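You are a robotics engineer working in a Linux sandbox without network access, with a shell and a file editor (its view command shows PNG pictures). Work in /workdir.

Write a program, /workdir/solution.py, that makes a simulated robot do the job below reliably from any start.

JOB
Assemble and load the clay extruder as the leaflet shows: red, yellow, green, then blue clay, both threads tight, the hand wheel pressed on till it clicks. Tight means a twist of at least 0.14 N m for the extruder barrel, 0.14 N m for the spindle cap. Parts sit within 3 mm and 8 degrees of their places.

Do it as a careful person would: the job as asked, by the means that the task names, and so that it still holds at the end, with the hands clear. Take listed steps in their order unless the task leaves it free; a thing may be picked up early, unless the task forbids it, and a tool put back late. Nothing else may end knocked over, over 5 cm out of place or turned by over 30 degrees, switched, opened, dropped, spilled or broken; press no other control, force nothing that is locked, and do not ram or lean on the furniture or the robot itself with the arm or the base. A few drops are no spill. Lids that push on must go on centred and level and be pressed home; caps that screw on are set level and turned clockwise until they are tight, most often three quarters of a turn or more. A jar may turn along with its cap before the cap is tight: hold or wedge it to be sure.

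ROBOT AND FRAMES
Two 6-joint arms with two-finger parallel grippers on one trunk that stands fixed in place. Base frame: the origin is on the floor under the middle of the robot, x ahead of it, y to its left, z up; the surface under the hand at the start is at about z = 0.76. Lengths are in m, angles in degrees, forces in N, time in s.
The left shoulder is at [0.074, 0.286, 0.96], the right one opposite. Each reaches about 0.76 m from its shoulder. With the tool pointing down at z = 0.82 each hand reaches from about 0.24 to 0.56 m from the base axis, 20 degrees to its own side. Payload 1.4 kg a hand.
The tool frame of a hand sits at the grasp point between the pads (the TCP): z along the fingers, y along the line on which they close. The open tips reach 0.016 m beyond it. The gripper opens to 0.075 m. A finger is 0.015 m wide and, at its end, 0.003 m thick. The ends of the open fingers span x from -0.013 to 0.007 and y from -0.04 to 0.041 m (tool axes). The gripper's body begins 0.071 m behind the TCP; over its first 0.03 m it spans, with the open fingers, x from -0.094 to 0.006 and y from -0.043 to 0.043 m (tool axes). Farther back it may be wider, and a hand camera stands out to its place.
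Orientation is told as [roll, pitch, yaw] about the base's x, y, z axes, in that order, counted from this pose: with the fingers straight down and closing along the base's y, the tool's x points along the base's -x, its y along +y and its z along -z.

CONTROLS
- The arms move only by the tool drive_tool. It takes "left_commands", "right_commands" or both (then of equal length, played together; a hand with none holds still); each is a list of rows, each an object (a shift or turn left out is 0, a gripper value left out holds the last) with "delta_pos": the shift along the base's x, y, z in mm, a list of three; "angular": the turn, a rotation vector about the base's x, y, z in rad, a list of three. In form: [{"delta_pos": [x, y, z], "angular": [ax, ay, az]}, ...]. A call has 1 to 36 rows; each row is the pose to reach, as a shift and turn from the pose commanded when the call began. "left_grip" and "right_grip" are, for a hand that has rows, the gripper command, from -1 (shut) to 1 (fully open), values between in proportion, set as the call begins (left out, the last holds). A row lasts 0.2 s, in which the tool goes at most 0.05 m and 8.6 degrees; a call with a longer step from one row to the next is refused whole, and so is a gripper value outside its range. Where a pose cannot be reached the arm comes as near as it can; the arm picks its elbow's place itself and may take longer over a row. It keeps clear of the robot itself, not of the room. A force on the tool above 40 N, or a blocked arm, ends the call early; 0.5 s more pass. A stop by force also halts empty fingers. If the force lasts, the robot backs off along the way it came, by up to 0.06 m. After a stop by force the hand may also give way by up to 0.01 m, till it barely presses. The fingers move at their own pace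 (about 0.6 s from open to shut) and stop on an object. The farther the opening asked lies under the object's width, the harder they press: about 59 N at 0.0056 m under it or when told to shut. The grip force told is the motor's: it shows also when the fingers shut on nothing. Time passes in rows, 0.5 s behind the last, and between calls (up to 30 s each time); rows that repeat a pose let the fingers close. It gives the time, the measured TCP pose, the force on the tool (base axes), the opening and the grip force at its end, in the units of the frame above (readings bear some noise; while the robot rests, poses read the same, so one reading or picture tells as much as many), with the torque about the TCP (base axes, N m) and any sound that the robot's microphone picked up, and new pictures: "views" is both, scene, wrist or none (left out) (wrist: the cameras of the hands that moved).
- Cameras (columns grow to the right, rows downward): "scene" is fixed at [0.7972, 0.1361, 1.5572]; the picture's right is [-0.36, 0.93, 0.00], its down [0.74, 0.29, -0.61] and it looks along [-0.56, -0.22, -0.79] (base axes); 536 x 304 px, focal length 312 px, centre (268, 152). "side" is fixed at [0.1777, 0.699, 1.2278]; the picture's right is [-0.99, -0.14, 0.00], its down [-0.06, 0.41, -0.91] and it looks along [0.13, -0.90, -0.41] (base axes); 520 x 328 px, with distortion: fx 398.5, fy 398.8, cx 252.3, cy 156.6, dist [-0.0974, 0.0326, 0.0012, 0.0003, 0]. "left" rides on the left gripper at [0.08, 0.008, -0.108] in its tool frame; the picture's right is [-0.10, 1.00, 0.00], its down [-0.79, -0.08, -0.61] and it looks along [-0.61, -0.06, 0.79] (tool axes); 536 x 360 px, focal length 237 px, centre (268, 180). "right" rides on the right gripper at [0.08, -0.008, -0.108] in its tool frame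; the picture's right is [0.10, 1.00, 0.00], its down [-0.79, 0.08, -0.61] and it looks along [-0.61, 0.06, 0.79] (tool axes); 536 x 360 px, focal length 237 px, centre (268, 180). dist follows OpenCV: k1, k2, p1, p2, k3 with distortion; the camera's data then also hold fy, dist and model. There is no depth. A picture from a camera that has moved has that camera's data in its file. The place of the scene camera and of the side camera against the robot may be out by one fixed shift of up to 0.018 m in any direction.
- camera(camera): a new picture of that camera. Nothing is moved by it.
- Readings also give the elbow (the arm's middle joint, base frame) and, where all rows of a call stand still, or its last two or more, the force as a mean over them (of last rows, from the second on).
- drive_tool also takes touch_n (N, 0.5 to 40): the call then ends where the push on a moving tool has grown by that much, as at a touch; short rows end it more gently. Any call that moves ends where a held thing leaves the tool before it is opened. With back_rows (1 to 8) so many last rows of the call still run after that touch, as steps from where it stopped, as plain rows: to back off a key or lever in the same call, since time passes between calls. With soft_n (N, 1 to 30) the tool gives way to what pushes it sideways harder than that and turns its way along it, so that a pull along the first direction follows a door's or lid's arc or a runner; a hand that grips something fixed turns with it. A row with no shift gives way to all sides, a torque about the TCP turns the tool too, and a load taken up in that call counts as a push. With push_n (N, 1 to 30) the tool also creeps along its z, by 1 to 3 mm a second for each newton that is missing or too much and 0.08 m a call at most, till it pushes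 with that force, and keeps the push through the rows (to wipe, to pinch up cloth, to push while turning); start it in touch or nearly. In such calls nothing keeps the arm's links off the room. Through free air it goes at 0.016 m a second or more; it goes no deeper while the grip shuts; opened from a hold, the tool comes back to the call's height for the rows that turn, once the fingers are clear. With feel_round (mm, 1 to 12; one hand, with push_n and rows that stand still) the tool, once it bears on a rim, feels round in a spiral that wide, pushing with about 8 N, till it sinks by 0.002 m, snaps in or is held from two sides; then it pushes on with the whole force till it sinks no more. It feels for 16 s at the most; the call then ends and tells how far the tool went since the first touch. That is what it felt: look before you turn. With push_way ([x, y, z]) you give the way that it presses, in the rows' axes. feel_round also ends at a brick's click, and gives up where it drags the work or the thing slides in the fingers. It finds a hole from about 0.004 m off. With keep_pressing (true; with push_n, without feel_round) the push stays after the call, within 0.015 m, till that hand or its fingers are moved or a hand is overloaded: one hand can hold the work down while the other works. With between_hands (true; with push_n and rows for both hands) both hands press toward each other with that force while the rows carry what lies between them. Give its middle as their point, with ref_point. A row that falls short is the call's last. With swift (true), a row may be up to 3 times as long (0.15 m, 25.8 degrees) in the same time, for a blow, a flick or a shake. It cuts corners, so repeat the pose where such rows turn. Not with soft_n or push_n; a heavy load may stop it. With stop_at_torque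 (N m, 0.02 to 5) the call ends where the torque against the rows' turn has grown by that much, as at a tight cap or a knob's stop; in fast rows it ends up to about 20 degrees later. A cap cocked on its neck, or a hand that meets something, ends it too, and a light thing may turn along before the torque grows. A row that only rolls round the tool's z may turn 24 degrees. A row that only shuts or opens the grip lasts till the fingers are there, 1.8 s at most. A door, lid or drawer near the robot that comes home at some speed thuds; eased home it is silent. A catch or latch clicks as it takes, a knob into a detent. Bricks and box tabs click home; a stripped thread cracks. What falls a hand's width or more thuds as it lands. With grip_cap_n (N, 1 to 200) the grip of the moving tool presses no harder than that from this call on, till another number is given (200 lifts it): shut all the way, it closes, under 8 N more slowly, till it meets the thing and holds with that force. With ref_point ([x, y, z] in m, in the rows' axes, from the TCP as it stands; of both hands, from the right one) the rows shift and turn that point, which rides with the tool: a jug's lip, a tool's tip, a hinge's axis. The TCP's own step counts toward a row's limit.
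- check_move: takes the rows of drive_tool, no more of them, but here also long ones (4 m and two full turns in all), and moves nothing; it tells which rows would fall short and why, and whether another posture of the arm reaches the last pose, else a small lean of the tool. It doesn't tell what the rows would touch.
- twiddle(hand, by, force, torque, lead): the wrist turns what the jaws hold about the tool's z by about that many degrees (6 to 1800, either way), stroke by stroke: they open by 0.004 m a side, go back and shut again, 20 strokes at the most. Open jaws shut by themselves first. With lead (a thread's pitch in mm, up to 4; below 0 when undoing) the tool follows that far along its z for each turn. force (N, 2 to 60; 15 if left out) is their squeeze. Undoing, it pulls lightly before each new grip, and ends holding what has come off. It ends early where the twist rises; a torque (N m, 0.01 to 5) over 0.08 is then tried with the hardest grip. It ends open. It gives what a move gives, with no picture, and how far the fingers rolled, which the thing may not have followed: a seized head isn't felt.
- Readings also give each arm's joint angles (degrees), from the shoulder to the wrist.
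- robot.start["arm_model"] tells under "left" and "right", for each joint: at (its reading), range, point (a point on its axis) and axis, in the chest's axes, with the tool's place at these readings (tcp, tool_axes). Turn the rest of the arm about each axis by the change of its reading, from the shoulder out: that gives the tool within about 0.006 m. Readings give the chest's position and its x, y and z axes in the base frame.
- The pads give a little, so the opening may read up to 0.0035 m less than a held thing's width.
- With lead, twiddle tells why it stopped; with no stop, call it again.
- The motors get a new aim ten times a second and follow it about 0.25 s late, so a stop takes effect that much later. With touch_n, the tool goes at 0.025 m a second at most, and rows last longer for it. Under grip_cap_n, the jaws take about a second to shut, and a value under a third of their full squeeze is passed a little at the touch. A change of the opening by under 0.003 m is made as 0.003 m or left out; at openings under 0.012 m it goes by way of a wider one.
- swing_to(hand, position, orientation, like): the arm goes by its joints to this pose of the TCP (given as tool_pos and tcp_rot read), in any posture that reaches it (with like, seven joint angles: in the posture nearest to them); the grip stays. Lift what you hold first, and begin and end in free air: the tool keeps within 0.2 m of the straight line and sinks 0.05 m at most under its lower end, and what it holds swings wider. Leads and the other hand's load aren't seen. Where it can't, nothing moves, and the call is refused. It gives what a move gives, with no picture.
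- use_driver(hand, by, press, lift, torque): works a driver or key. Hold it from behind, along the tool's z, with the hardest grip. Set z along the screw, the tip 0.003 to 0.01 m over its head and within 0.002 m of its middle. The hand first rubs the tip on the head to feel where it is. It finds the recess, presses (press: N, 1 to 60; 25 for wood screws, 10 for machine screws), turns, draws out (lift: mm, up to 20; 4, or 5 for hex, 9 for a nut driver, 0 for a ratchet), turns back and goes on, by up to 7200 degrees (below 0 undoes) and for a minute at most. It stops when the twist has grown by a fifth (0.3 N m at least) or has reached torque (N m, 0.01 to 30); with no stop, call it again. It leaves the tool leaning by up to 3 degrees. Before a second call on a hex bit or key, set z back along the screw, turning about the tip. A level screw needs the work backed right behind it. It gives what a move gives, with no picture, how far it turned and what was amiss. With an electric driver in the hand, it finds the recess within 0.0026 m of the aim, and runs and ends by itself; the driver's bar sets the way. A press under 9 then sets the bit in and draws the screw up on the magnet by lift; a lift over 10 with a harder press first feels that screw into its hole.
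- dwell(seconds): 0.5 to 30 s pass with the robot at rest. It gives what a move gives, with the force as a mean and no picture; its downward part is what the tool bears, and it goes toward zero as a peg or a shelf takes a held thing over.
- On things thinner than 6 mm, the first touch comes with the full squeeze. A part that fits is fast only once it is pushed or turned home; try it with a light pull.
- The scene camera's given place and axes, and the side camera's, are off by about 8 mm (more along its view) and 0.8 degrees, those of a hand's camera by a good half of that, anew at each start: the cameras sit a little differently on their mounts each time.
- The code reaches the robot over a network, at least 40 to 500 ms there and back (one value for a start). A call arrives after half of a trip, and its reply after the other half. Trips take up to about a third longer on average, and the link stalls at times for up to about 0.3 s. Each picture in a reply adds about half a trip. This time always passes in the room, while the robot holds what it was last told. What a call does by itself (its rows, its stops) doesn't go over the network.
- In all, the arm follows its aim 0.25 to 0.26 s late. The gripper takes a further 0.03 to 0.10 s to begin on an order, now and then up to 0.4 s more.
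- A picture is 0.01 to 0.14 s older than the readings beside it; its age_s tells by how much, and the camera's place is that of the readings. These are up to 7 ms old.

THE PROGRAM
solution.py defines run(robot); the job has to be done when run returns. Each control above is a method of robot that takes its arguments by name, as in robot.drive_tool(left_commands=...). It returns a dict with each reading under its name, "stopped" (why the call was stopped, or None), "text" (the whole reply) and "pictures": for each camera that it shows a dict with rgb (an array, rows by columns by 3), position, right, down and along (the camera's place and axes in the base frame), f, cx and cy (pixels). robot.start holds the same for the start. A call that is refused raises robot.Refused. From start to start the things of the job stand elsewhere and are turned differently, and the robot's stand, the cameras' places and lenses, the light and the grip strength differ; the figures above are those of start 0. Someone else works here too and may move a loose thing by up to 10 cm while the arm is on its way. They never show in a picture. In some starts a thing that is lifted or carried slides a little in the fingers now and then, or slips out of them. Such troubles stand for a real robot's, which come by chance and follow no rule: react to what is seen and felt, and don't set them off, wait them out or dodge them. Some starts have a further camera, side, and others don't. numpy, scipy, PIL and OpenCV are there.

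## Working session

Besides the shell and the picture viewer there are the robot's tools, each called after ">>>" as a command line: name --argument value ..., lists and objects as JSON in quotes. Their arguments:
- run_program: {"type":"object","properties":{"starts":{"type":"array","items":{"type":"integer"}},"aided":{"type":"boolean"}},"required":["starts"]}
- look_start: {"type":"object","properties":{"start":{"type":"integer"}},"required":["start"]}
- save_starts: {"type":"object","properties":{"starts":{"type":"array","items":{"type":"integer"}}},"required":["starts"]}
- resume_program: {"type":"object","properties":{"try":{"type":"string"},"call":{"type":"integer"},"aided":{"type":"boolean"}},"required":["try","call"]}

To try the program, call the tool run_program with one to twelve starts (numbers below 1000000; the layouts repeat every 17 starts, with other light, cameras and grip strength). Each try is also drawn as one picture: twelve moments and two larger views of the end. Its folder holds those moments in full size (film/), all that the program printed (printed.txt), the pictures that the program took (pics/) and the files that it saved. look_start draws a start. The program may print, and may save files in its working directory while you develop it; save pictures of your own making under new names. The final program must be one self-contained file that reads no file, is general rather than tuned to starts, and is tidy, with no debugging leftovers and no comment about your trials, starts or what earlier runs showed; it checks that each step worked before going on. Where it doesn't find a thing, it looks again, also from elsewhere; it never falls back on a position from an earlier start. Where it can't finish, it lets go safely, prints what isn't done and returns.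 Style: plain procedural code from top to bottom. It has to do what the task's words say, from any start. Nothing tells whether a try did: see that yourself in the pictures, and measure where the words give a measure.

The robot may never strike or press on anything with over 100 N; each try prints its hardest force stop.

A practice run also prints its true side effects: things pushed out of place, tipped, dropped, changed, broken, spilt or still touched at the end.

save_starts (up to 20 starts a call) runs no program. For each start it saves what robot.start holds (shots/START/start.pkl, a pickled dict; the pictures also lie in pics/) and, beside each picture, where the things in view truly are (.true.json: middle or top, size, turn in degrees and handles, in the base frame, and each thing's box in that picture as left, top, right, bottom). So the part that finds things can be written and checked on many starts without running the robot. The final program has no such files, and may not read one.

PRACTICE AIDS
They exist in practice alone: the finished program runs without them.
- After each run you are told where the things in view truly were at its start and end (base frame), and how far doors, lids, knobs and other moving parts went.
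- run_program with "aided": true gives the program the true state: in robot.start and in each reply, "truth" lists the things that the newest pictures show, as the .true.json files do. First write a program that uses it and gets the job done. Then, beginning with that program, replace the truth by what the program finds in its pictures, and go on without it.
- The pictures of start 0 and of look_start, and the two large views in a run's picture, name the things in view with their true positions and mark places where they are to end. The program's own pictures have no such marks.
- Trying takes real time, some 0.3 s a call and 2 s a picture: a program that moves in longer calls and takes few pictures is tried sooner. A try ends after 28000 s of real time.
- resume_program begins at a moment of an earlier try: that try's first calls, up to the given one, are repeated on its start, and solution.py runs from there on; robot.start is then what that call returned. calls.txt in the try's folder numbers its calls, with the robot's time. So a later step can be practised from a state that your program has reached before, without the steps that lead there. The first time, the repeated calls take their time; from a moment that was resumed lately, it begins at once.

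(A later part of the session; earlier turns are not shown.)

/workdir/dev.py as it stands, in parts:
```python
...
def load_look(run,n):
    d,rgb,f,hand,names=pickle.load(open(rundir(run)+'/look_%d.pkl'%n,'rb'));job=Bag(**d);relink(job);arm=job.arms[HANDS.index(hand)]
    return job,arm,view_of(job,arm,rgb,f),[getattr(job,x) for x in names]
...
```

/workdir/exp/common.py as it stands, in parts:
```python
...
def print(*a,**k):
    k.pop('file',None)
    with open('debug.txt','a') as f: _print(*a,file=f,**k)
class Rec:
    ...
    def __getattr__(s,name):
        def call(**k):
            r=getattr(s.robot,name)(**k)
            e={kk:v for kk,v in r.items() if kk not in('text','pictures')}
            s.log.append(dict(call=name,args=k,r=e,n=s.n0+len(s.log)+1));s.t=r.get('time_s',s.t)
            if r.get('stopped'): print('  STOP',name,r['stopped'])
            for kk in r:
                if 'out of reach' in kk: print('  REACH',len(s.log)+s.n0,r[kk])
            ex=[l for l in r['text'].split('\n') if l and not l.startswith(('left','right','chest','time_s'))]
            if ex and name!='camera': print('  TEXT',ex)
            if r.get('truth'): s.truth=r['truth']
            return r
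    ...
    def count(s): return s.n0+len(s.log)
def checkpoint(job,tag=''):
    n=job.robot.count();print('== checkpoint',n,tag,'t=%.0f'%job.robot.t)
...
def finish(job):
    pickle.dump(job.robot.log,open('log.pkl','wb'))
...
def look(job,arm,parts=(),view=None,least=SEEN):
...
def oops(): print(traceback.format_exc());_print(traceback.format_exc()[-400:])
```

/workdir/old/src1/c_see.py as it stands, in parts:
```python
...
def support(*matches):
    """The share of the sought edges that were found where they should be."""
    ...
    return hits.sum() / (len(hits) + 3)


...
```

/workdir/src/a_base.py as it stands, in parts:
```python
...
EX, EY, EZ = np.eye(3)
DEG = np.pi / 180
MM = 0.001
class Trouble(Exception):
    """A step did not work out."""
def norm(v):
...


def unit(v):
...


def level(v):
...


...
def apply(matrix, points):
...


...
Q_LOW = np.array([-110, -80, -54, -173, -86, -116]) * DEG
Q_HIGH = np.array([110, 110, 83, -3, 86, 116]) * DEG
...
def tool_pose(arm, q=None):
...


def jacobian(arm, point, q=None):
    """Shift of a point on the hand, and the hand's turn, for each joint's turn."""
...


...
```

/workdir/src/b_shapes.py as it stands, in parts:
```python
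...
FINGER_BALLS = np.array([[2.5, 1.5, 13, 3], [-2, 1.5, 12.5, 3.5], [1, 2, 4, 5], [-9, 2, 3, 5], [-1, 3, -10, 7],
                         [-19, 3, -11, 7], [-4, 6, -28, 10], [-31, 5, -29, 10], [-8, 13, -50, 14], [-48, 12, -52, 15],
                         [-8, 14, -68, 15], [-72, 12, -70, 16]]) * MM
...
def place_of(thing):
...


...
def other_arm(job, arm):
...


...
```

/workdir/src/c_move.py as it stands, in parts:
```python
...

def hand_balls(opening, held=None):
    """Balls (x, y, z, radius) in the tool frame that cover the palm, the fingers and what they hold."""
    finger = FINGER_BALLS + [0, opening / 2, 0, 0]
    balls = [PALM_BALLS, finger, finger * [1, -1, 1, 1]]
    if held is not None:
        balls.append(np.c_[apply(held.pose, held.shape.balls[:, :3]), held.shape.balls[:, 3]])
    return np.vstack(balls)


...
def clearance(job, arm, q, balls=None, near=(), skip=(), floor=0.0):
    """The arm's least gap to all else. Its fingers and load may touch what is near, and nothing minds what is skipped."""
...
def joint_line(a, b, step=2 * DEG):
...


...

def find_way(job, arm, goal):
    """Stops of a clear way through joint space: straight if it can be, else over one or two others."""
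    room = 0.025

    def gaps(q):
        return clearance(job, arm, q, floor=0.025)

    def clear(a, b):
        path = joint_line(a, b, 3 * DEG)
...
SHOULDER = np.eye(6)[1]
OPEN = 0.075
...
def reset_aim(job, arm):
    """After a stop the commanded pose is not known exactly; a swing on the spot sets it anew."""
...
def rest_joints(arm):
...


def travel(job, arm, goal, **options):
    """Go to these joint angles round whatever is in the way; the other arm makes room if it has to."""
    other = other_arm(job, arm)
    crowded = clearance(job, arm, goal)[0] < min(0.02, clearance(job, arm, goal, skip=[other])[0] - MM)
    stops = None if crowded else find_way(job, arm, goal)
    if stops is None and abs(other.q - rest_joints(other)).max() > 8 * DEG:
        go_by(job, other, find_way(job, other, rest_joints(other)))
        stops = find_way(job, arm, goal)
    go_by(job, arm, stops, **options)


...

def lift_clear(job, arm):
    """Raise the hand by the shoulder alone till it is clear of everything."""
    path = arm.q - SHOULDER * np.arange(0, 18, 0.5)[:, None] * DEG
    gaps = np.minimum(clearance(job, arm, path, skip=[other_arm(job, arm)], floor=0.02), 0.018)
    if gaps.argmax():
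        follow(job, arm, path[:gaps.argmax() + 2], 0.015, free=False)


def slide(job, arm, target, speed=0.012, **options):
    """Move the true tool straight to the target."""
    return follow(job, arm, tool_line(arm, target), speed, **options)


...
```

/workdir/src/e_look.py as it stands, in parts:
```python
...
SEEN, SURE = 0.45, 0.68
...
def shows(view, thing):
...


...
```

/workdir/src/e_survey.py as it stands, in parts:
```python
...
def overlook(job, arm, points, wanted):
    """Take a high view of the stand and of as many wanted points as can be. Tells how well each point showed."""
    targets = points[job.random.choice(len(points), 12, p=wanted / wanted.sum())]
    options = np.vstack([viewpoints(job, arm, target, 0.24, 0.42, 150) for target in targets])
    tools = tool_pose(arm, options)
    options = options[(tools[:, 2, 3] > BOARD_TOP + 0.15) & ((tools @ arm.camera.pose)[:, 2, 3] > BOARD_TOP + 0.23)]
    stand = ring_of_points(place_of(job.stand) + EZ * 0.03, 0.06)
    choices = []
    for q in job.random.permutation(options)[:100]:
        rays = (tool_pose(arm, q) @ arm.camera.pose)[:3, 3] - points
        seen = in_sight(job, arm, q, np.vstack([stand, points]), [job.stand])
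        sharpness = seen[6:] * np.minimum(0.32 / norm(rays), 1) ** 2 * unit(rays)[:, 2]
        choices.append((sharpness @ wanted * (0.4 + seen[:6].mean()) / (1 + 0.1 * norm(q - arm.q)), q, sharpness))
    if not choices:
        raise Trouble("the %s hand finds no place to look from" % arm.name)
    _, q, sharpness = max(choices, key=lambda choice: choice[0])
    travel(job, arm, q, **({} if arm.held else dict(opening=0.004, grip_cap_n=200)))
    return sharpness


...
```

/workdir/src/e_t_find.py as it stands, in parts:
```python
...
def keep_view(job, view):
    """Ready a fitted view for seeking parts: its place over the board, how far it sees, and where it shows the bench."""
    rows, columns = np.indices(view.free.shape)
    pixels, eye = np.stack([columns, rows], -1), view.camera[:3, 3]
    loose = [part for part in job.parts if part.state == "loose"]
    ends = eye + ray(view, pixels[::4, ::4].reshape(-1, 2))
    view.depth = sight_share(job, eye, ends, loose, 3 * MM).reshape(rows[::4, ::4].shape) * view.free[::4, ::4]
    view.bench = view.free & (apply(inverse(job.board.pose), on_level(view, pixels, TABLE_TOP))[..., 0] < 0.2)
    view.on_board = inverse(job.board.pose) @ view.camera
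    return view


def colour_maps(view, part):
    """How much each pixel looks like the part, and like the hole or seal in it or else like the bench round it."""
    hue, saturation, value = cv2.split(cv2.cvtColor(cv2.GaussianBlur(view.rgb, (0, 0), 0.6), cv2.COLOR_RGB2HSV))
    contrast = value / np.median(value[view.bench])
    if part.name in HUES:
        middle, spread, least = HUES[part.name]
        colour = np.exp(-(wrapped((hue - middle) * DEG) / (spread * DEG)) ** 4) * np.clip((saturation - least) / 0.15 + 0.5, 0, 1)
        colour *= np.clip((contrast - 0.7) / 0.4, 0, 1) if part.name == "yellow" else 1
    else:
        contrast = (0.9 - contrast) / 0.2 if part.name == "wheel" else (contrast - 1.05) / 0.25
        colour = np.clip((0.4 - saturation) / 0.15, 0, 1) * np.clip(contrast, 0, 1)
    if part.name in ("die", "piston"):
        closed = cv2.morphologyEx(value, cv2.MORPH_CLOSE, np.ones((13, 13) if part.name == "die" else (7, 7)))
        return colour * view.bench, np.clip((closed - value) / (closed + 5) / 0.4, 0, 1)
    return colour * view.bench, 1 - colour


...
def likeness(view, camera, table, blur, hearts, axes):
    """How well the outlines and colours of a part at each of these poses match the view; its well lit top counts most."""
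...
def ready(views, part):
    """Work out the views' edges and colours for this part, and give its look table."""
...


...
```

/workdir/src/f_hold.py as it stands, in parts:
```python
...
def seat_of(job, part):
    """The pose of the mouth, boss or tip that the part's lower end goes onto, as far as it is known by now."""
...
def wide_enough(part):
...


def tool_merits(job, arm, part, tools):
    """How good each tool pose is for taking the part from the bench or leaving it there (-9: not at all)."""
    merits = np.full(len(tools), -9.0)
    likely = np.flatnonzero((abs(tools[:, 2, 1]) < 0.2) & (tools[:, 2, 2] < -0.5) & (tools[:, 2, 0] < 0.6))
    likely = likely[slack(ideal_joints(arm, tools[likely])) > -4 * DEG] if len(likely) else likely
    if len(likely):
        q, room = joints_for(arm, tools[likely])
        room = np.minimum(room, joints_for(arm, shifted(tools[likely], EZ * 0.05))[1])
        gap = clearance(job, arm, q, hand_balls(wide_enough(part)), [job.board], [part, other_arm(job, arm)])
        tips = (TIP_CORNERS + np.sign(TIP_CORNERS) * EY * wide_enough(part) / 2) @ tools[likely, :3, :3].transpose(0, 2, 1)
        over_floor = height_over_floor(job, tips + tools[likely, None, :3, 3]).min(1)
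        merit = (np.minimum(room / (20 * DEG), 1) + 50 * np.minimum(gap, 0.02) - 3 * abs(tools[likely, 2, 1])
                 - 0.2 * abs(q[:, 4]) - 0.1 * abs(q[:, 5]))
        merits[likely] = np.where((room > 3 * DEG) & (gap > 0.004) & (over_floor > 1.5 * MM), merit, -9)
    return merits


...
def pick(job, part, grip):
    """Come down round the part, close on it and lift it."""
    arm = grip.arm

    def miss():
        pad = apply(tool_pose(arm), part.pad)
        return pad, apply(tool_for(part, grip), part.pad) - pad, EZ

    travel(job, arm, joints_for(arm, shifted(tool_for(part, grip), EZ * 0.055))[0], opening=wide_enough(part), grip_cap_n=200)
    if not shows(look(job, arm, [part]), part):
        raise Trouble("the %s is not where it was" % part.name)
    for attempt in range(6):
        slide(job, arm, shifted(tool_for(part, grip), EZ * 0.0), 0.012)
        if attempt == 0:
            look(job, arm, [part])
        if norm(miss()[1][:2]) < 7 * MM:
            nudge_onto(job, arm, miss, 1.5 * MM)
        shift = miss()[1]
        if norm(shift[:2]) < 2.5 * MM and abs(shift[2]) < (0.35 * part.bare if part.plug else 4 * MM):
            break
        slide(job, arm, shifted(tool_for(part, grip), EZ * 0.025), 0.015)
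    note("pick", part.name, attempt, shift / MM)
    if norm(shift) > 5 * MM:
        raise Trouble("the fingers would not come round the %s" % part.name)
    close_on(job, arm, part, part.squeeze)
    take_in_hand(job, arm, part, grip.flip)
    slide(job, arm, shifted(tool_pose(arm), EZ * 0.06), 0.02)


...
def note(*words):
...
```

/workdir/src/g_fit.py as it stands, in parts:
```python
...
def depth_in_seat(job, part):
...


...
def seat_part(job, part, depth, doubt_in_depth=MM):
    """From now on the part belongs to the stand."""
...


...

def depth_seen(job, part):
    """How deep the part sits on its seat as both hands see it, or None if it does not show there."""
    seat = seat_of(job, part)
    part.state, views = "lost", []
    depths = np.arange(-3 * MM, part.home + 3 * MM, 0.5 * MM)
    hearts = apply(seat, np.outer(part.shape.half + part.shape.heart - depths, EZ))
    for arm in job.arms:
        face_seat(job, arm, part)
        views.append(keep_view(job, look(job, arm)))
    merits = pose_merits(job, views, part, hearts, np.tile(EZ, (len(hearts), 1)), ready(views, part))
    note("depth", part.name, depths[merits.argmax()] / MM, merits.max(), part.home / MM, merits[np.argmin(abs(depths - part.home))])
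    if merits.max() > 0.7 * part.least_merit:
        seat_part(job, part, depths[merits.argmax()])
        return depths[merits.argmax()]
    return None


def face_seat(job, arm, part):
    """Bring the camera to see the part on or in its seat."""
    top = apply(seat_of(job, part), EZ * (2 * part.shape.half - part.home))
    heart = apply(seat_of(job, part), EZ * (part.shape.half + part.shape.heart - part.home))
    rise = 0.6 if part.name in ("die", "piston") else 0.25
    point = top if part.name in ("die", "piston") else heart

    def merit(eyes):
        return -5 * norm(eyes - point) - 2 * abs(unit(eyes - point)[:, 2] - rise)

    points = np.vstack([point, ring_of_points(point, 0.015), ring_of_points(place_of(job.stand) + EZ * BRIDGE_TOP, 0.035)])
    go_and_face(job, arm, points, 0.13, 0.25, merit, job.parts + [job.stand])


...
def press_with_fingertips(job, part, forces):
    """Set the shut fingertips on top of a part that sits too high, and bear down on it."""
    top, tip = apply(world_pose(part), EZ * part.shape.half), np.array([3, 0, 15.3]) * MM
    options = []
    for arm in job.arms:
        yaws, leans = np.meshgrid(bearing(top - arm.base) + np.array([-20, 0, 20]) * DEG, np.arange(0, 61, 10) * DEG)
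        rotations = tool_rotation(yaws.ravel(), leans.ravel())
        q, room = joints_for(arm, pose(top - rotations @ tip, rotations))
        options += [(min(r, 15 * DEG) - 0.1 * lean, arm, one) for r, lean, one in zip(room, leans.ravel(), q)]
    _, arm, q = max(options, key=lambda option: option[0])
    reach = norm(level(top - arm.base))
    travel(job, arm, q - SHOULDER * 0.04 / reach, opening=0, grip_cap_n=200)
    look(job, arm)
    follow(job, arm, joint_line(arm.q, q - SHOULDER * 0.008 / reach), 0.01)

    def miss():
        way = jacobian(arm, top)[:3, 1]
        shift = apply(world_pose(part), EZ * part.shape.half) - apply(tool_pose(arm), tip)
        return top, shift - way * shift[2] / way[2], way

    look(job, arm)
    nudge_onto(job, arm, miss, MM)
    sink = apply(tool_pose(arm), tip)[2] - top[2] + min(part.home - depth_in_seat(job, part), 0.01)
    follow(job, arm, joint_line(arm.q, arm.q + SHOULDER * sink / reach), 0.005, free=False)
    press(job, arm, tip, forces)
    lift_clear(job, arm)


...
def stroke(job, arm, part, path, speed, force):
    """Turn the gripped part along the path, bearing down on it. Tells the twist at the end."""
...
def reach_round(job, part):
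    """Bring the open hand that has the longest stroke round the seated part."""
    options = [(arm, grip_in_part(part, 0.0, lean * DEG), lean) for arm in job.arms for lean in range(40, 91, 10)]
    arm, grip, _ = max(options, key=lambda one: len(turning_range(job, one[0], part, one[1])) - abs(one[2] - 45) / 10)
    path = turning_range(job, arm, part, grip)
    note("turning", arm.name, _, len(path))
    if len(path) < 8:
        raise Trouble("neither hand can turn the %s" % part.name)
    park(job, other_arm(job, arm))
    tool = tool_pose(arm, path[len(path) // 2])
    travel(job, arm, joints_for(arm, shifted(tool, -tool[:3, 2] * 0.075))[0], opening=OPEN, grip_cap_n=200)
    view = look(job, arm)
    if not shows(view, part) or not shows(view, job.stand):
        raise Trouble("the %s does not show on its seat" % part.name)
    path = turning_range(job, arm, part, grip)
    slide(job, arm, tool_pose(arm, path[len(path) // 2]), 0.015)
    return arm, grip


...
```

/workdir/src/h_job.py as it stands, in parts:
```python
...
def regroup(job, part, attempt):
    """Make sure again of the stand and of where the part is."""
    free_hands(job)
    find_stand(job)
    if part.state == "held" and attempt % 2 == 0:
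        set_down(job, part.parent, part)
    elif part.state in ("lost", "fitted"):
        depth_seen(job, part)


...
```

```bash
cd /workdir && python - <<'E'
import re
def sub(f,a,b,c=1):
    s=open(f).read();assert a in s,(f,a);open(f,'w').write(s.replace(a,b) if c==0 else s.replace(a,b,c))
f='src/c_move.py'
sub(f,'''def hand_balls(opening, held=None):
    """Balls (x, y, z, radius) in the tool frame that cover the palm, the fingers and what they hold."""
    finger = FINGER_BALLS + [0, opening / 2, 0, 0]
''','''def hand_balls(openings, held=None):
    """Balls (x, y, z, radius) in the tool frame that cover the palm, the fingers at each opening and what they hold."""
    finger = np.vstack([FINGER_BALLS + [0, opening / 2, 0, 0] for opening in np.atleast_1d(openings)])
''')
sub(f,'''def find_way(job, arm, goal):''','''def find_way(job, arm, goal, balls):''')
sub(f,'''        return clearance(job, arm, q, floor=0.025)

    def clear''','''        return clearance(job, arm, q, balls, floor=0.025)

    def clear''')
s=open(f).read()
a=s.index('def travel(');b=s.index('def slide(')
s=s[:a]+'''def back_off(job, arm, balls=None):
    """Draw the hand away from what is near it, by the straight way that grazes least."""
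    def room(q):
        return clearance(job, arm, q, balls, floor=0.02)

    if room(arm.q)[0] > 0.016:
        return
    back = -tool_pose(arm)[:3, 2]
    ways = unit(np.vstack([EZ, back, level(back), EZ + back, EZ + back + job.random.normal(size=(20, 3))]))
    motion = jacobian(arm, place_of(arm)) * np.array([1, 1, 1, 0.1, 0.1, 0.1])[:, None]
    steps = ways @ np.linalg.pinv(np.vstack([motion, 0.02 * np.eye(6)]))[:, :3].T
    lengths = np.arange(0, 0.15, 0.008)
    paths = arm.q + lengths[:, None] * np.vstack([steps, -SHOULDER / norm(motion[:3, 1])])[:, None]
    paths = np.clip(paths, np.minimum(Q_LOW, arm.q), np.maximum(Q_HIGH, arm.q))
    gaps = clearance(job, arm, paths.reshape(-1, 6)).reshape(len(paths), -1)
    grazing = np.cumsum(np.maximum(np.minimum(0.012 + 0.1 * lengths, 0.02) - gaps, 0) ** 2, 1)
    merits = np.minimum(room(paths.reshape(-1, 6)).reshape(gaps.shape), 0.03) - 0.03 * lengths
    merits -= 40 * (grazing - grazing.min(0))
    way, end = np.unravel_index(merits.argmax(), merits.shape)
    note("back off", arm.name, way, lengths[end] / MM, gaps[way, :end + 1].min() / MM, gaps[way, end] / MM)
    if end:
        follow(job, arm, paths[way, :end + 1], 0.02, free=False)


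def travel(job, arm, goal, opening=None, may_ask=True):
    """Go to these joint angles round whatever is in the way; the other arm makes room if it has to."""
    other = other_arm(job, arm)
    balls = hand_balls(arm.opening if opening is None else np.linspace(arm.opening, opening, 3), arm.held)
    back_off(job, arm, balls)
    crowded = clearance(job, arm, goal)[0] < min(0.02, clearance(job, arm, goal, skip=[other])[0] - MM)
    stops = None if crowded else find_way(job, arm, goal, balls)
    if stops is None and may_ask:
        park(job, other, False)
        stops = find_way(job, arm, goal, balls)
    if stops is None:
        raise Trouble("no clear way for the %s arm" % arm.name)
    if arm.adrift:
        reset_aim(job, arm)
    path = np.vstack([joint_line(a, b) for a, b in zip([arm.q] + stops, stops)])
    options = {} if opening is None else dict(opening=opening, grip_cap_n=200)
    follow(job, arm, path, 0.04 if arm.held is None else 0.035, **options)
    if norm(place_of(arm) - tool_pose(arm, goal)[:3, 3]) > 0.035:
        arm.adrift = True
        raise Trouble("the %s arm did not get where it was sent" % arm.name)


def park(job, arm, may_ask=True):
    if abs(arm.q - rest_joints(arm)).max() > 8 * DEG:
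        travel(job, arm, rest_joints(arm), may_ask=may_ask)


'''+s[b:]
open(f,'w').write(s)
sub('src/e_survey.py','''travel(job, arm, q, **({} if arm.held else dict(opening=0.004, grip_cap_n=200)))''','''travel(job, arm, q, None if arm.held else 0.004)''')
sub('src/f_hold.py','opening=wide_enough(part), grip_cap_n=200)','wide_enough(part))')
f='src/g_fit.py'
sub(f,'opening=0, grip_cap_n=200)','0)')
sub(f,'opening=OPEN, grip_cap_n=200)','OPEN)')
sub(f,'lift_clear(job, arm)','back_off(job, arm, hand_balls([0, OPEN / 2, OPEN]))',0)
sub('src/h_job.py','        lift_clear(job, arm)','        back_off(job, arm)')
s=open(f).read()
a=s.index('def depth_seen(');b=s.index('def face_seat(')
s=s[:a]+'''def depth_seen(job, part):
    """How deep the part sits on its seat as both hands see it, or None if it does not show there."""
    inside = part.plug and part is not job.die
    seat_part(job, part, depth_in_seat(job, part) if part.state == "fitted" else part.entry, 3 * MM)
    views = []
    for arm in job.arms:
        face_seat(job, arm, part)
        views.append(look(job, arm, [] if inside else [part]))
    if not any(shows(view, job.stand) for view in views):
        raise Trouble("the stand is not where it was")
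    if not inside:
        note("depth", part.name, depth_in_seat(job, part) / MM, [view.support[part.name] for view in views], part.home / MM)
        return depth_in_seat(job, part) if np.mean([view.support[part.name] for view in views]) > SEEN else None
    depths = np.arange(-3 * MM, part.home + 3 * MM, 0.5 * MM)
    hearts = apply(seat_of(job, part), np.outer(part.shape.half - depths, EZ))
    for view in views:
        keep_view(job, view).bench = view.free
    table = ready(views, part)
    merits = np.mean([likeness(view, view.camera, table, 1, hearts, np.tile(EZ, (len(hearts), 1))) for view in views], 0)
    note("depth", part.name, depths[merits.argmax()] / MM, merits.max(), part.home / MM, merits[np.argmin(abs(depths - part.home))])
    seat_part(job, part, depths[merits.argmax()])
    return depths[merits.argmax()] if merits.max() > 0.4 * part.least_merit else None


'''+s[b:]
open(f,'w').write(s)
f='src/e_t_find.py'
sub(f,'''    view.on_board = inverse''','''    view.brightness = np.median(view.rgb.max(-1)[view.bench if view.bench.any() else view.free])
    view.on_board = inverse''')
sub(f,'value / np.median(value[view.bench])','value / view.brightness')
sub('src/h_job.py','''    elif part.state in ("lost", "fitted"):
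        depth_seen(job, part)
''','''    elif part.state in ("lost", "fitted") and depth_seen(job, part) is None:
        part.state = "lost"
''')
E
cat > exp/full.py <<'E'
_run,_persist,_mount,_new_job,_regroup=run,persist,mount,new_job,regroup
JOB=[];TROUBLES=[];LIMIT=5
class Enough(Exception): pass
def new_job(robot):
    JOB.append(_new_job(robot));return JOB[0]
def logged(step,job,part,*a):
    try: return step(job,part,*a)
    except Trouble as e:
        print('!! TROUBLE',job.robot.count(),'t=%.0f'%job.robot.t,part.name,e,[f.name for f in traceback.extract_tb(e.__traceback__)][1:])
        TROUBLES.append(e)
        if len(TROUBLES)>=LIMIT: raise Enough()
        raise
def mount(job,part):
    checkpoint(job,'mount '+part.name+' '+part.state);return logged(_mount,job,part)
def regroup(job,part,attempt): return logged(_regroup,job,part,attempt)
def run(robot):
    r=Rec(robot)
    try: _run(r)
    except Enough: pass
    except Exception: oops()
    finish(JOB[0]);print('== end t=%.0f cpu=%.0f'%(r.t,time.process_time()))
E
sed -i "s/if ex and name!='camera': print('  TEXT',ex)/ex=[l for l in ex if not l.startswith('stops so far')]\n            if ex and name!='camera': print('  TEXT',ex)/" exp/common.py
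python build.py exp/common.py exp/full.py && python -c "import solution" && cat > t42.py <<'E'
from dev import *
def follow(job,arm,path,*a,**k): arm.q=path[-1]
for run,n in (('036:13',85),('036:10',124),('036:10',183)):
    job,arm,view,parts=load_look(run,n)
    seat_part(job,job.barrel,8*MM);arm.held=None;arm.opening=OPEN
    t=time.time();p=place_of(arm);back_off(job,arm,hand_balls([0,OPEN/2,OPEN]));print((place_of(arm)-p)/MM,time.time()-t)
job,arm,view,parts=load_look('036:10',56)
p=place_of(arm);back_off(job,arm);print((place_of(arm)-p)/MM)
E
python t42.py
```

```text
back off left 2 56.0 15.71 39.39Traceback (most recent call last):
  File "/workdir/t42.py", line 6, in <module>
    t=time.time();p=place_of(arm);back_off(job,arm,hand_balls([0,OPEN/2,OPEN]));print((place_of(arm)-p)/MM,time.time()-t)
                                  ~~~~~~~~^^^^^^^^^^^^^^^^^^^^^^^^^^^^^^^^^^^^^
  File "/workdir/src/c_move.py", line 230, in back_off
    follow(job, arm, paths[way, :end + 1], 0.02, free=False)
    ~~~~~~^^^^^^^^^^^^^^^^^^^^^^^^^^^^^^^^^^^^^^^^^^^^^^^^^^
  File "/workdir/src/c_move.py", line 191, in follow
    reading = drive(job, arm, [*aims, aims[-1], aims[-1], rows[-1] + arm.sag], **options)
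  File "/workdir/src/c_move.py", line 146, in drive
    reading = take_reading(job, job.robot.drive_tool(**{arm.name + "_commands": rows}, **options))
                                ^^^^^^^^^
AttributeError: 'types.SimpleNamespace' object has no attribute 'robot'
```

```bash
cd /workdir && sed -i 's/^for run,n in/import dev;dev.follow=follow\nfor run,n in/' t42.py && python t42.py
```

```text
back off left 2 56.0 15.71 39.39
[-44.2443  34.8898  -3.7568] 0.12998056411743164
back off left 2 64.0 17.53 42.07
[-53.8567  37.1152  -4.2675] 0.09860467910766602
back off left 4 104.0 -7.97 30.53
[-69.0398 -53.7265  51.9011] 0.13833093643188477
back off right 20 40.0 -8.57 29.86
[ 9.4319 -2.9238 38.3475]
```

>>> run_program --starts '[10,13,1,4]' --aided true

```text
start 10: the program ran to its end; ended at 1031 s after 530 calls; force stops 0; side effects: ext wheel is still touched; picture: runs/037_start10/film.png
truly, at the start (base frame, m): brass die middle [0.332, -0.037, 0.774], turned 174.0 degrees; clay pellet middle [0.436, -0.088, 0.778], turned 75.0 degrees; clay pellet middle [0.342, 0.085, 0.778], turned 78.0 degrees; clay pellet middle [0.303, 0.038, 0.778], turned 2.0 degrees; clay pellet middle [0.335, 0.146, 0.778], turned -7.0 degrees; piston middle [0.362, 0.293, 0.776], turned 60.0 degrees; extruder barrel middle [0.416, 0.244, 0.788], turned 92.0 degrees; spindle cap middle [0.512, -0.156, 0.783], turned 75.0 degrees; hand wheel middle [0.351, -0.278, 0.782], turned -65.0 degrees; extruder board middle [0.42, 0.01, 0.764], turned -90.0 degrees; extruder stand middle [0.47, 0.01, 0.799], turned -90.0 degrees; extruder leaflet middle [0.7, -0.003, 0.893], turned -86.0 degrees
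truly, at the end (base frame, m): brass die middle [0.47, 0.011, 0.829], turned -171.0 degrees; clay pellet middle [0.471, 0.01, 0.844], turned 54.0 degrees; clay pellet middle [0.471, 0.01, 0.862], turned 83.0 degrees; clay pellet middle [0.471, 0.011, 0.88], turned 25.0 degrees; clay pellet middle [0.471, 0.01, 0.898], turned -18.0 degrees; piston middle [0.471, 0.01, 0.914], turned 45.0 degrees; extruder barrel middle [0.47, 0.01, 0.869], turned -151.0 degrees; spindle cap middle [0.47, 0.01, 0.947], turned -128.0 degrees; hand wheel middle [0.47, 0.01, 0.986], turned -13.0 degrees; extruder stand middle [0.47, 0.01, 0.799], turned -90.0 degrees; extruder board middle [0.42, 0.01, 0.764], turned -90.0 degrees; extruder leaflet middle [0.7, -0.003, 0.893], turned -86.0 degrees
 return _wrapit(obj, method, *args, **kwds)
    result = getattr(arr, method)(*args, **kwds)
numpy._core._exceptions._UFuncOutputCastingError: Cannot cast ufunc 'multiply' output from dtype('float64') to dtype('bool') with casting rule 'same_kind'

start 13: the program ran to its end; ended at 1217 s after 580 calls; force stops 0; side effects: none; picture: runs/037_start13/film.png
truly, at the start (base frame, m): brass die middle [0.274, 0.091, 0.774], turned -26.0 degrees; clay pellet middle [0.316, -0.148, 0.778], turned 178.0 degrees; clay pellet middle [0.478, -0.271, 0.778], turned -5.0 degrees; clay pellet middle [0.366, -0.12, 0.778], turned 12.0 degrees; clay pellet middle [0.258, 0.033, 0.778], turned -174.0 degrees; piston middle [0.411, 0.258, 0.776], turned -39.0 degrees; extruder barrel middle [0.338, 0.276, 0.786], turned 166.0 degrees; spindle cap middle [0.25, -0.212, 0.783], turned 68.0 degrees; hand wheel middle [0.317, -0.274, 0.782], turned -128.0 degrees; extruder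 stand middle [0.42, 0.01, 0.799], turned -90.0 degrees; extruder board middle [0.37, 0.01, 0.764], turned -90.0 degrees; extruder leaflet middle [0.654, -0.038, 0.893], turned -93.0 degrees
truly, at the end (base frame, m): brass die middle [0.42, 0.01, 0.829], turned -50.0 degrees; clay pellet middle [0.42, 0.009, 0.844], turned 173.0 degrees; clay pellet middle [0.42, 0.01, 0.862], turned 18.0 degrees; clay pellet middle [0.42, 0.01, 0.88], turned 22.0 degrees; clay pellet middle [0.421, 0.01, 0.898], turned 153.0 degrees; piston middle [0.421, 0.01, 0.914], turned -74.0 degrees; extruder barrel middle [0.421, 0.01, 0.869], turned 126.0 degrees; spindle cap middle [0.421, 0.01, 0.947], turned -141.0 degrees; hand wheel middle [0.317, -0.274, 0.782], turned -128.0 degrees; extruder board middle [0.37, 0.01, 0.764], turned -90.0 degrees; extruder stand middle [0.421, 0.01, 0.799], turned -90.0 degrees; extruder leaflet middle [0.654, -0.038, 0.893], turned -93.0 degrees; burnt clay offcut middle [0.69, -0.326, 0.764], turned -38.0 degrees; burnt clay offcut middle [0.71, -0.29, 0.766], turned -90.0 degrees; burnt clay offcut middle [0.71, -0.36, 0.766], turned 10.0 degrees

start 1: the program ran to its end; ended at 994 s after 516 calls; force stops 0; side effects: ext wheel is still touched; picture: runs/037_start1/film.png
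truly, at the start (base frame, m): brass die middle [0.561, 0.208, 0.774], turned -126.0 degrees; clay pellet middle [0.41, -0.323, 0.778], turned -35.0 degrees; clay pellet middle [0.346, 0.0, 0.778], turned 57.0 degrees; clay pellet middle [0.49, -0.236, 0.778], turned 160.0 degrees; clay pellet middle [0.537, 0.104, 0.778], turned -150.0 degrees; piston middle [0.539, 0.056, 0.776], turned 66.0 degrees; extruder barrel middle [0.316, 0.121, 0.783], turned 153.0 degrees; spindle cap middle [0.351, -0.054, 0.783], turned 116.0 degrees; hand wheel middle [0.334, -0.244, 0.782], turned -124.0 degrees; extruder board middle [0.47, -0.04, 0.764], turned -90.0 degrees; extruder stand middle [0.52, -0.04, 0.799], turned -90.0 degrees
truly, at the end (base frame, m): brass die middle [0.52, -0.039, 0.829], turned -154.0 degrees; clay pellet middle [0.519, -0.04, 0.844], turned -3.0 degrees; clay pellet middle [0.52, -0.04, 0.862], turned 2.0 degrees; clay pellet middle [0.519, -0.04, 0.88], turned 167.0 degrees; clay pellet middle [0.52, -0.039, 0.898], turned -142.0 degrees; piston middle [0.52, -0.039, 0.914], turned 100.0 degrees; extruder barrel middle [0.52, -0.039, 0.869], turned 157.0 degrees; spindle cap middle [0.52, -0.039, 0.947], turned -142.0 degrees; hand wheel middle [0.52, -0.039, 0.986], turned -96.0 degrees; extruder stand middle [0.52, -0.039, 0.799], turned -91.0 degrees; extruder board middle [0.47, -0.04, 0.764], turned -90.0 degrees; extruder leaflet middle [0.775, -0.025, 0.893], turned -90.0 degrees
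truly, parts that move: cat's head turns from -20 (shut) to 20 (open) degrees: -0 at the start, -0 to -0 on the way, -0 at the end
 return _wrapit(obj, method, *args, **kwds)
    result = getattr(arr, method)(*args, **kwds)
numpy._core._exceptions._UFuncOutputCastingError: Cannot cast ufunc 'multiply' output from dtype('float64') to dtype('bool') with casting rule 'same_kind'

start 4: the program ran to its end; ended at 760 s after 362 calls; force stops 2, the hardest at 40 N; side effects: none; picture: runs/037_start4/film.png
truly, at the start (base frame, m): brass die middle [0.466, 0.02, 0.774], turned -117.0 degrees; clay pellet middle [0.358, 0.066, 0.77], turned 89.0 degrees; clay pellet middle [0.461, -0.252, 0.778], turned -126.0 degrees; clay pellet middle [0.46, -0.027, 0.778], turned -35.0 degrees; clay pellet middle [0.477, -0.137, 0.778], turned -132.0 degrees; piston middle [0.617, 0.217, 0.776], turned -74.0 degrees; extruder barrel middle [0.471, 0.119, 0.788], turned -65.0 degrees; spindle cap middle [0.383, -0.072, 0.779], turned 161.0 degrees; hand wheel middle [0.388, -0.256, 0.782], turned 115.0 degrees; extruder board middle [0.52, -0.04, 0.764], turned -90.0 degrees; extruder stand middle [0.57, -0.04, 0.799], turned -90.0 degrees
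truly, at the end (base frame, m): brass die middle [0.571, -0.04, 0.829], turned -169.0 degrees; clay pellet middle [0.358, 0.066, 0.77], turned 89.0 degrees; clay pellet middle [0.461, -0.252, 0.778], turned -126.0 degrees; clay pellet middle [0.46, -0.027, 0.778], turned -35.0 degrees; clay pellet middle [0.477, -0.137, 0.778], turned -132.0 degrees; piston middle [0.617, 0.217, 0.776], turned -74.0 degrees; extruder barrel middle [0.571, -0.04, 0.869], turned 163.0 degrees; spindle cap middle [0.383, -0.07, 0.778], turned 137.0 degrees; hand wheel middle [0.388, -0.256, 0.782], turned 115.0 degrees; extruder stand middle [0.571, -0.04, 0.799], turned -90.0 degrees; extruder board middle [0.52, -0.04, 0.764], turned -90.0 degrees; extruder leaflet middle [0.799, -0.039, 0.893], turned -88.0 degrees; bead pin middle [0.465, 0.128, 0.515], turned -90.0 degrees; bead pin middle [0.53, 0.128, 0.515], turned -90.0 degrees; bead board middle [0.515, -0.012, 0.455], turned -90.0 degrees; notched rack side middle [0.53, 0.203, 0.477], turned -90.0 degrees
```

```bash
cd /workdir && cat > lg.sh <<'E'
#!/bin/bash
# lg.sh run start [from-pattern] : compact log
f=runs/$1_start$2/debug.txt
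awk -v p="${3:-.}" '$0~p{f=1} f' $f | grep -v "^  look\|^set [a-z]* [0-9-]\|^survey\|^closed\|^stroke.* 1[0-9][0-9]\.[0-9]* 0\.\|^back off\|is in place" | awk '/^align/{n++;last=$0;next} n{print "[" n "x] " last;n=0} {print}' | cut -c1-${W:-170}
E
chmod +x lg.sh; ./lg.sh 037 10 "mount red"; echo; ./lg.sh 037 4 "mount barrel"
```

```text
== checkpoint 173 mount red loose t=372
close red 0.59 [ 0.16 -0.25 -0.05] 179.86
close cap 0.28 [ 0.57  0.14 -0.04] 106.38
grip red right 35 1.84 0.89
pick red 0 [ 1.07 -0.49 -1.03]
[2x] align red 13.41 [0.16 0.58 0.  ] 0.1
set in red 8.1 [0.58 0.59 8.1 ]
depth red 88.5 0.28 88.0 0.24
== checkpoint 202 mount yellow loose t=428
close green 0.58 [-0.46  0.41  0.01] 0.31
close blue 0.58 [-0.32 -0.51 -0.02] 0.14
close yellow 0.61 [-0.5  -1.71  0.04] 179.53
grip yellow left 30 1.98 0.94
pick yellow 0 [-0.13  1.15  0.74]
[2x] align yellow 10.81 [0.3 0.4 0. ] 2.44
set in yellow 5.9 [0.72 0.2  5.9 ]
depth yellow 70.5 0.26 70.0 0.25
== checkpoint 233 mount green loose t=488
close green 0.64 [ 0.38 -0.08 -0.03] 0.14
grip green left 30 1.99 0.94
pick green 0 [-0.43  0.08  1.35]
[2x] align green 6.14 [-0.02 -0.1   0.  ] 1.91
set in green 5.59 [ 0.   -0.01  5.59]
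depth green 53.0 0.29 52.0 0.25
== checkpoint 261 mount blue loose t=539
close blue 0.63 [0.55 0.08 0.03] 0.34
grip blue left 30 1.98 0.94
pick blue 0 [ 0.52 -0.53  2.14]
[3x] align blue 9.56 [ 0.06 -0.34  0.  ] 1.93
set in blue 6.16 [ 0.22 -0.28  6.16]
depth blue 33.5 0.19 34.0 0.18
== checkpoint 297 mount piston loose t=593
close piston 0.23 [ -5.96 -95.26   0.04] 179.63
close piston 0.25 [ 0.24  0.3  -0.03] 0.2
grip piston left 30 2.0 0.94
pick piston 0 [0.77 0.19 1.85]
[6x] align piston 10.09 [-0.33  0.3   0.  ] 0.31
set in piston 4.47 [-0.27  0.54  4.47]
depth piston 17.0 0.19 16.0 0.15
== checkpoint 356 mount cap loose t=680
close cap 0.31 [-0.26 -0.23  0.18] 105.93
grip cap right 90 0.7 0.34
pick cap 0 [ 0.84  0.01 -3.27]
[7x] align cap 8.12 [-0.51  0.11 -0.  ] 1.95
set in cap 5.48 [-0.29 -0.27  5.48]
turning left 50 51
stroke 1033.5 9.25 0.12 [-6.8  1.2  7.3] 39.1
stroke 1042.77 9.27 0.08 [-9.1  0.5  5.6] 39.1
stroke 1052.0 9.23 0.09 [ 3.2 -7.   9.6] 39.1
stroke 1060.72 8.72 0.18 [ 4.  -6.9  9.2] 39.1
stroke 1069.64 8.92 0.26 [ 3.2 -5.8  8.4] 39.1
stroke 1078.23 8.59 0.37 [ 1.6 -4.8  7.5] 39.1
stroke 1086.03 7.8 0.68 [ 1.6 -5.3  8.6] 39.1
stroke 1095.89 9.86 0.3 [ 5.1 -7.   6.8] 38.8
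stroke 1104.17 8.28 0.55 [ 6.4 -7.1  4.9] 38.0
depth cap 11.97 [0.79 0.77] 12.0
== checkpoint 471 mount wheel loose t=938
close wheel 0.28 [ 0.25  0.07 -0.04] 0.26
grip wheel right 40 1.9 0.84
pick wheel 0 [ 1.16 -0.79  3.69]
!! TROUBLE 487 t=975 wheel the stand is not where it was ['mount', 'set_in', 'align', 'measure_load']
wheel: the stand is not where it was
== checkpoint 489 mount wheel held t=981
[6x] align wheel 10.94 [-0.09  0.4  -0.  ] 0.6
set in wheel 9.16 [-0.   -0.13  9.16]
Traceback (most recent call last):
  File "solution.py", line 2097, in run
    try: _run(r)
         ~~~~^^^
  File "solution.py", line 1988, in run
    persist(job, waiting[0])
    ~~~~~~~^^^^^^^^^^^^^^^^^
  File "solution.py", line 1965, in persist
    return mount(job, part)
  File "solution.py", line 2093, in mount
    checkpoint(job,'mount '+part.name+' '+part.state);return logged(_mount,job,part)
                                                             ~~~~~~^^^^^^^^^^^^^^^^^
  File "solution.py", line 2086, in logged
    try: return step(job,part,*a)
                ~~~~^^^^^^^^^^^^^
  File "solution.py", line 1923, in mount
    press(job, arm, part.pad, PRESSES)
    ~~~~~^^^^^^^^^^^^^^^^^^^^^^^^^^^^^
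  File "solution.py", line 1799, in press
    note("press", force, job.reading[arm.name + "_force"], job.clicked)
    ~~~~^^^^^^^^^^^^^^^^^^^^^^^^^^^^^^^^^^^^^^^^^^^^^^^^^^^^^^^^^^^^^^^
  File "solution.py", line 1693, in note
    print(*[np.round(w, 2) if not isinstance(w, str) else w for w in words])
            ~~~~~~~~^^^^^^
numpy._core._exceptions._UFuncOutputCastingError: Cannot cast ufunc 'multiply' output from dtype('float64') to dtype('bool') with casting rule 'same_kind'

== end t=1031 cpu=79

== checkpoint 96 mount barrel loose t=219
close red 0.42 [-1.18  0.73  0.35] 89.98
close barrel 0.15 [ 0.09 -0.54  0.05] 95.05
grip barrel left 90 1.57 -0.12
pick barrel 0 [ 1.02  0.73 -2.48]
[3x] align barrel 4.1 [-0.5  -0.37 -0.  ] 0.78
set in barrel -1.06 [-0.72 -0.35 -1.06]
[1x] align barrel 9.5 [ 0.24 -0.14  0.  ] 0.03
set in barrel -0.79 [-0.02  0.43 -0.79]
[1x] align barrel 9.19 [-0.06  0.57  0.  ] 0.55
set in barrel -0.57 [ 0.39 -0.22 -0.57]
[4x] align barrel 13.0 [0.62 0.12 0.  ] 1.34
set in barrel 6.87 [ 0.01 -0.07  6.87]
turning right 70 45
stroke 1023.03 99.06 0.13 [-5.  -5.4  4.4] 26.6
stroke 1032.05 9.02 0.1 [-3.3 -5.6  8.7] 26.6
stroke 1040.95 8.91 0.11 [-5.1 -6.7  8. ] 26.6
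stroke 1049.79 8.84 0.1 [-3.5 -7.5  7.7] 26.6
stroke 1058.77 8.97 0.16 [ 6.7 -1.2  8.1] 26.6
stroke 1067.56 8.79 0.28 [7.1 0.2 6.5] 26.6
stroke 1076.38 8.83 0.32 [7.2 0.3 6.2] 26.6
stroke 1084.76 8.38 0.53 [ 7.  -0.4  5.2] 26.6
stroke 1093.18 8.42 0.78 [9.7 0.6 5.1] 27.0
depth barrel 13.19 [0.8  0.77] 14.0
== checkpoint 238 mount red loose t=547
close red 0.53 [ 0.49 -1.39  0.01] 90.11
grip red left 65 1.07 0.58
pick red 5 [ 0.91  0.52 -5.68]
!! TROUBLE 262 t=591 red the fingers would not come round the red ['mount', 'fetch', 'pick']
red: the fingers would not come round the red
== checkpoint 265 mount red loose t=596
close red 0.6 [ 0.79  0.13 -0.03] 90.06
grip red left 70 1.52 0.53
  REACH 270 row 5 (row 5: the arm would meet the other arm; short by 0.005 m and 8.0 degrees)
!! TROUBLE 270 t=606 red the left arm was stopped: row 5 (row 5: the arm would meet the other arm; short by 0.005 m and 8.0 degrees) ['mount', 'fetch', 'pick', 'travel', 
red: the left arm was stopped: row 5 (row 5: the arm would meet the other arm; short by 0.005 m and 8.0 degrees)
== checkpoint 273 mount red loose t=609
close red 0.53 [-0.95  0.22  0.04] 90.34
grip red left 75 1.82 0.48
  STOP drive_tool stopped in row 4 (left hand): the force on the tool passed its limit at 40 N (the readings are from after the stop); the commanded pose is now the measu
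  TEXT ['stopped in row 4 (left hand): the force on the tool passed its limit at 40 N (the readings are from after the stop); the commanded pose is now the measured one']
!! TROUBLE 299 t=651 red the left arm was stopped: stopped in row 4 (left hand): the force on the tool passed its limit at 40 N (the readings are from after the stop); th
red: the left arm was stopped: stopped in row 4 (left hand): the force on the tool passed its limit at 40 N (the readings are from after the stop); the commanded pose is 
== checkpoint 303 mount red loose t=657
close red 0.57 [ 0.15 -0.19 -0.02] 90.45
grip red left 65 1.07 0.58
  STOP drive_tool stopped in row 3 (left hand): the force on the tool passed its limit at 40 N (the readings are from after the stop); the commanded pose is now the measu
  TEXT ['stopped in row 3 (left hand): the force on the tool passed its limit at 40 N (the readings are from after the stop); the commanded pose is now the measured one']
!! TROUBLE 329 t=702 red the left arm was stopped: stopped in row 3 (left hand): the force on the tool passed its limit at 40 N (the readings are from after the stop); th
red: the left arm was stopped: stopped in row 3 (left hand): the force on the tool passed its limit at 40 N (the readings are from after the stop); the commanded pose is 
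== checkpoint 333 mount red loose t=708
close red 0.52 [-0.09  0.06 -0.03] 89.83
grip red left 75 1.91 0.47
pick red 5 [ 2.98 -2.18 -1.13]
!! TROUBLE 362 t=760 red the fingers closed to 0 mm, not on the red ['mount', 'fetch', 'pick', 'close_on']
== end t=760 cpu=95
```

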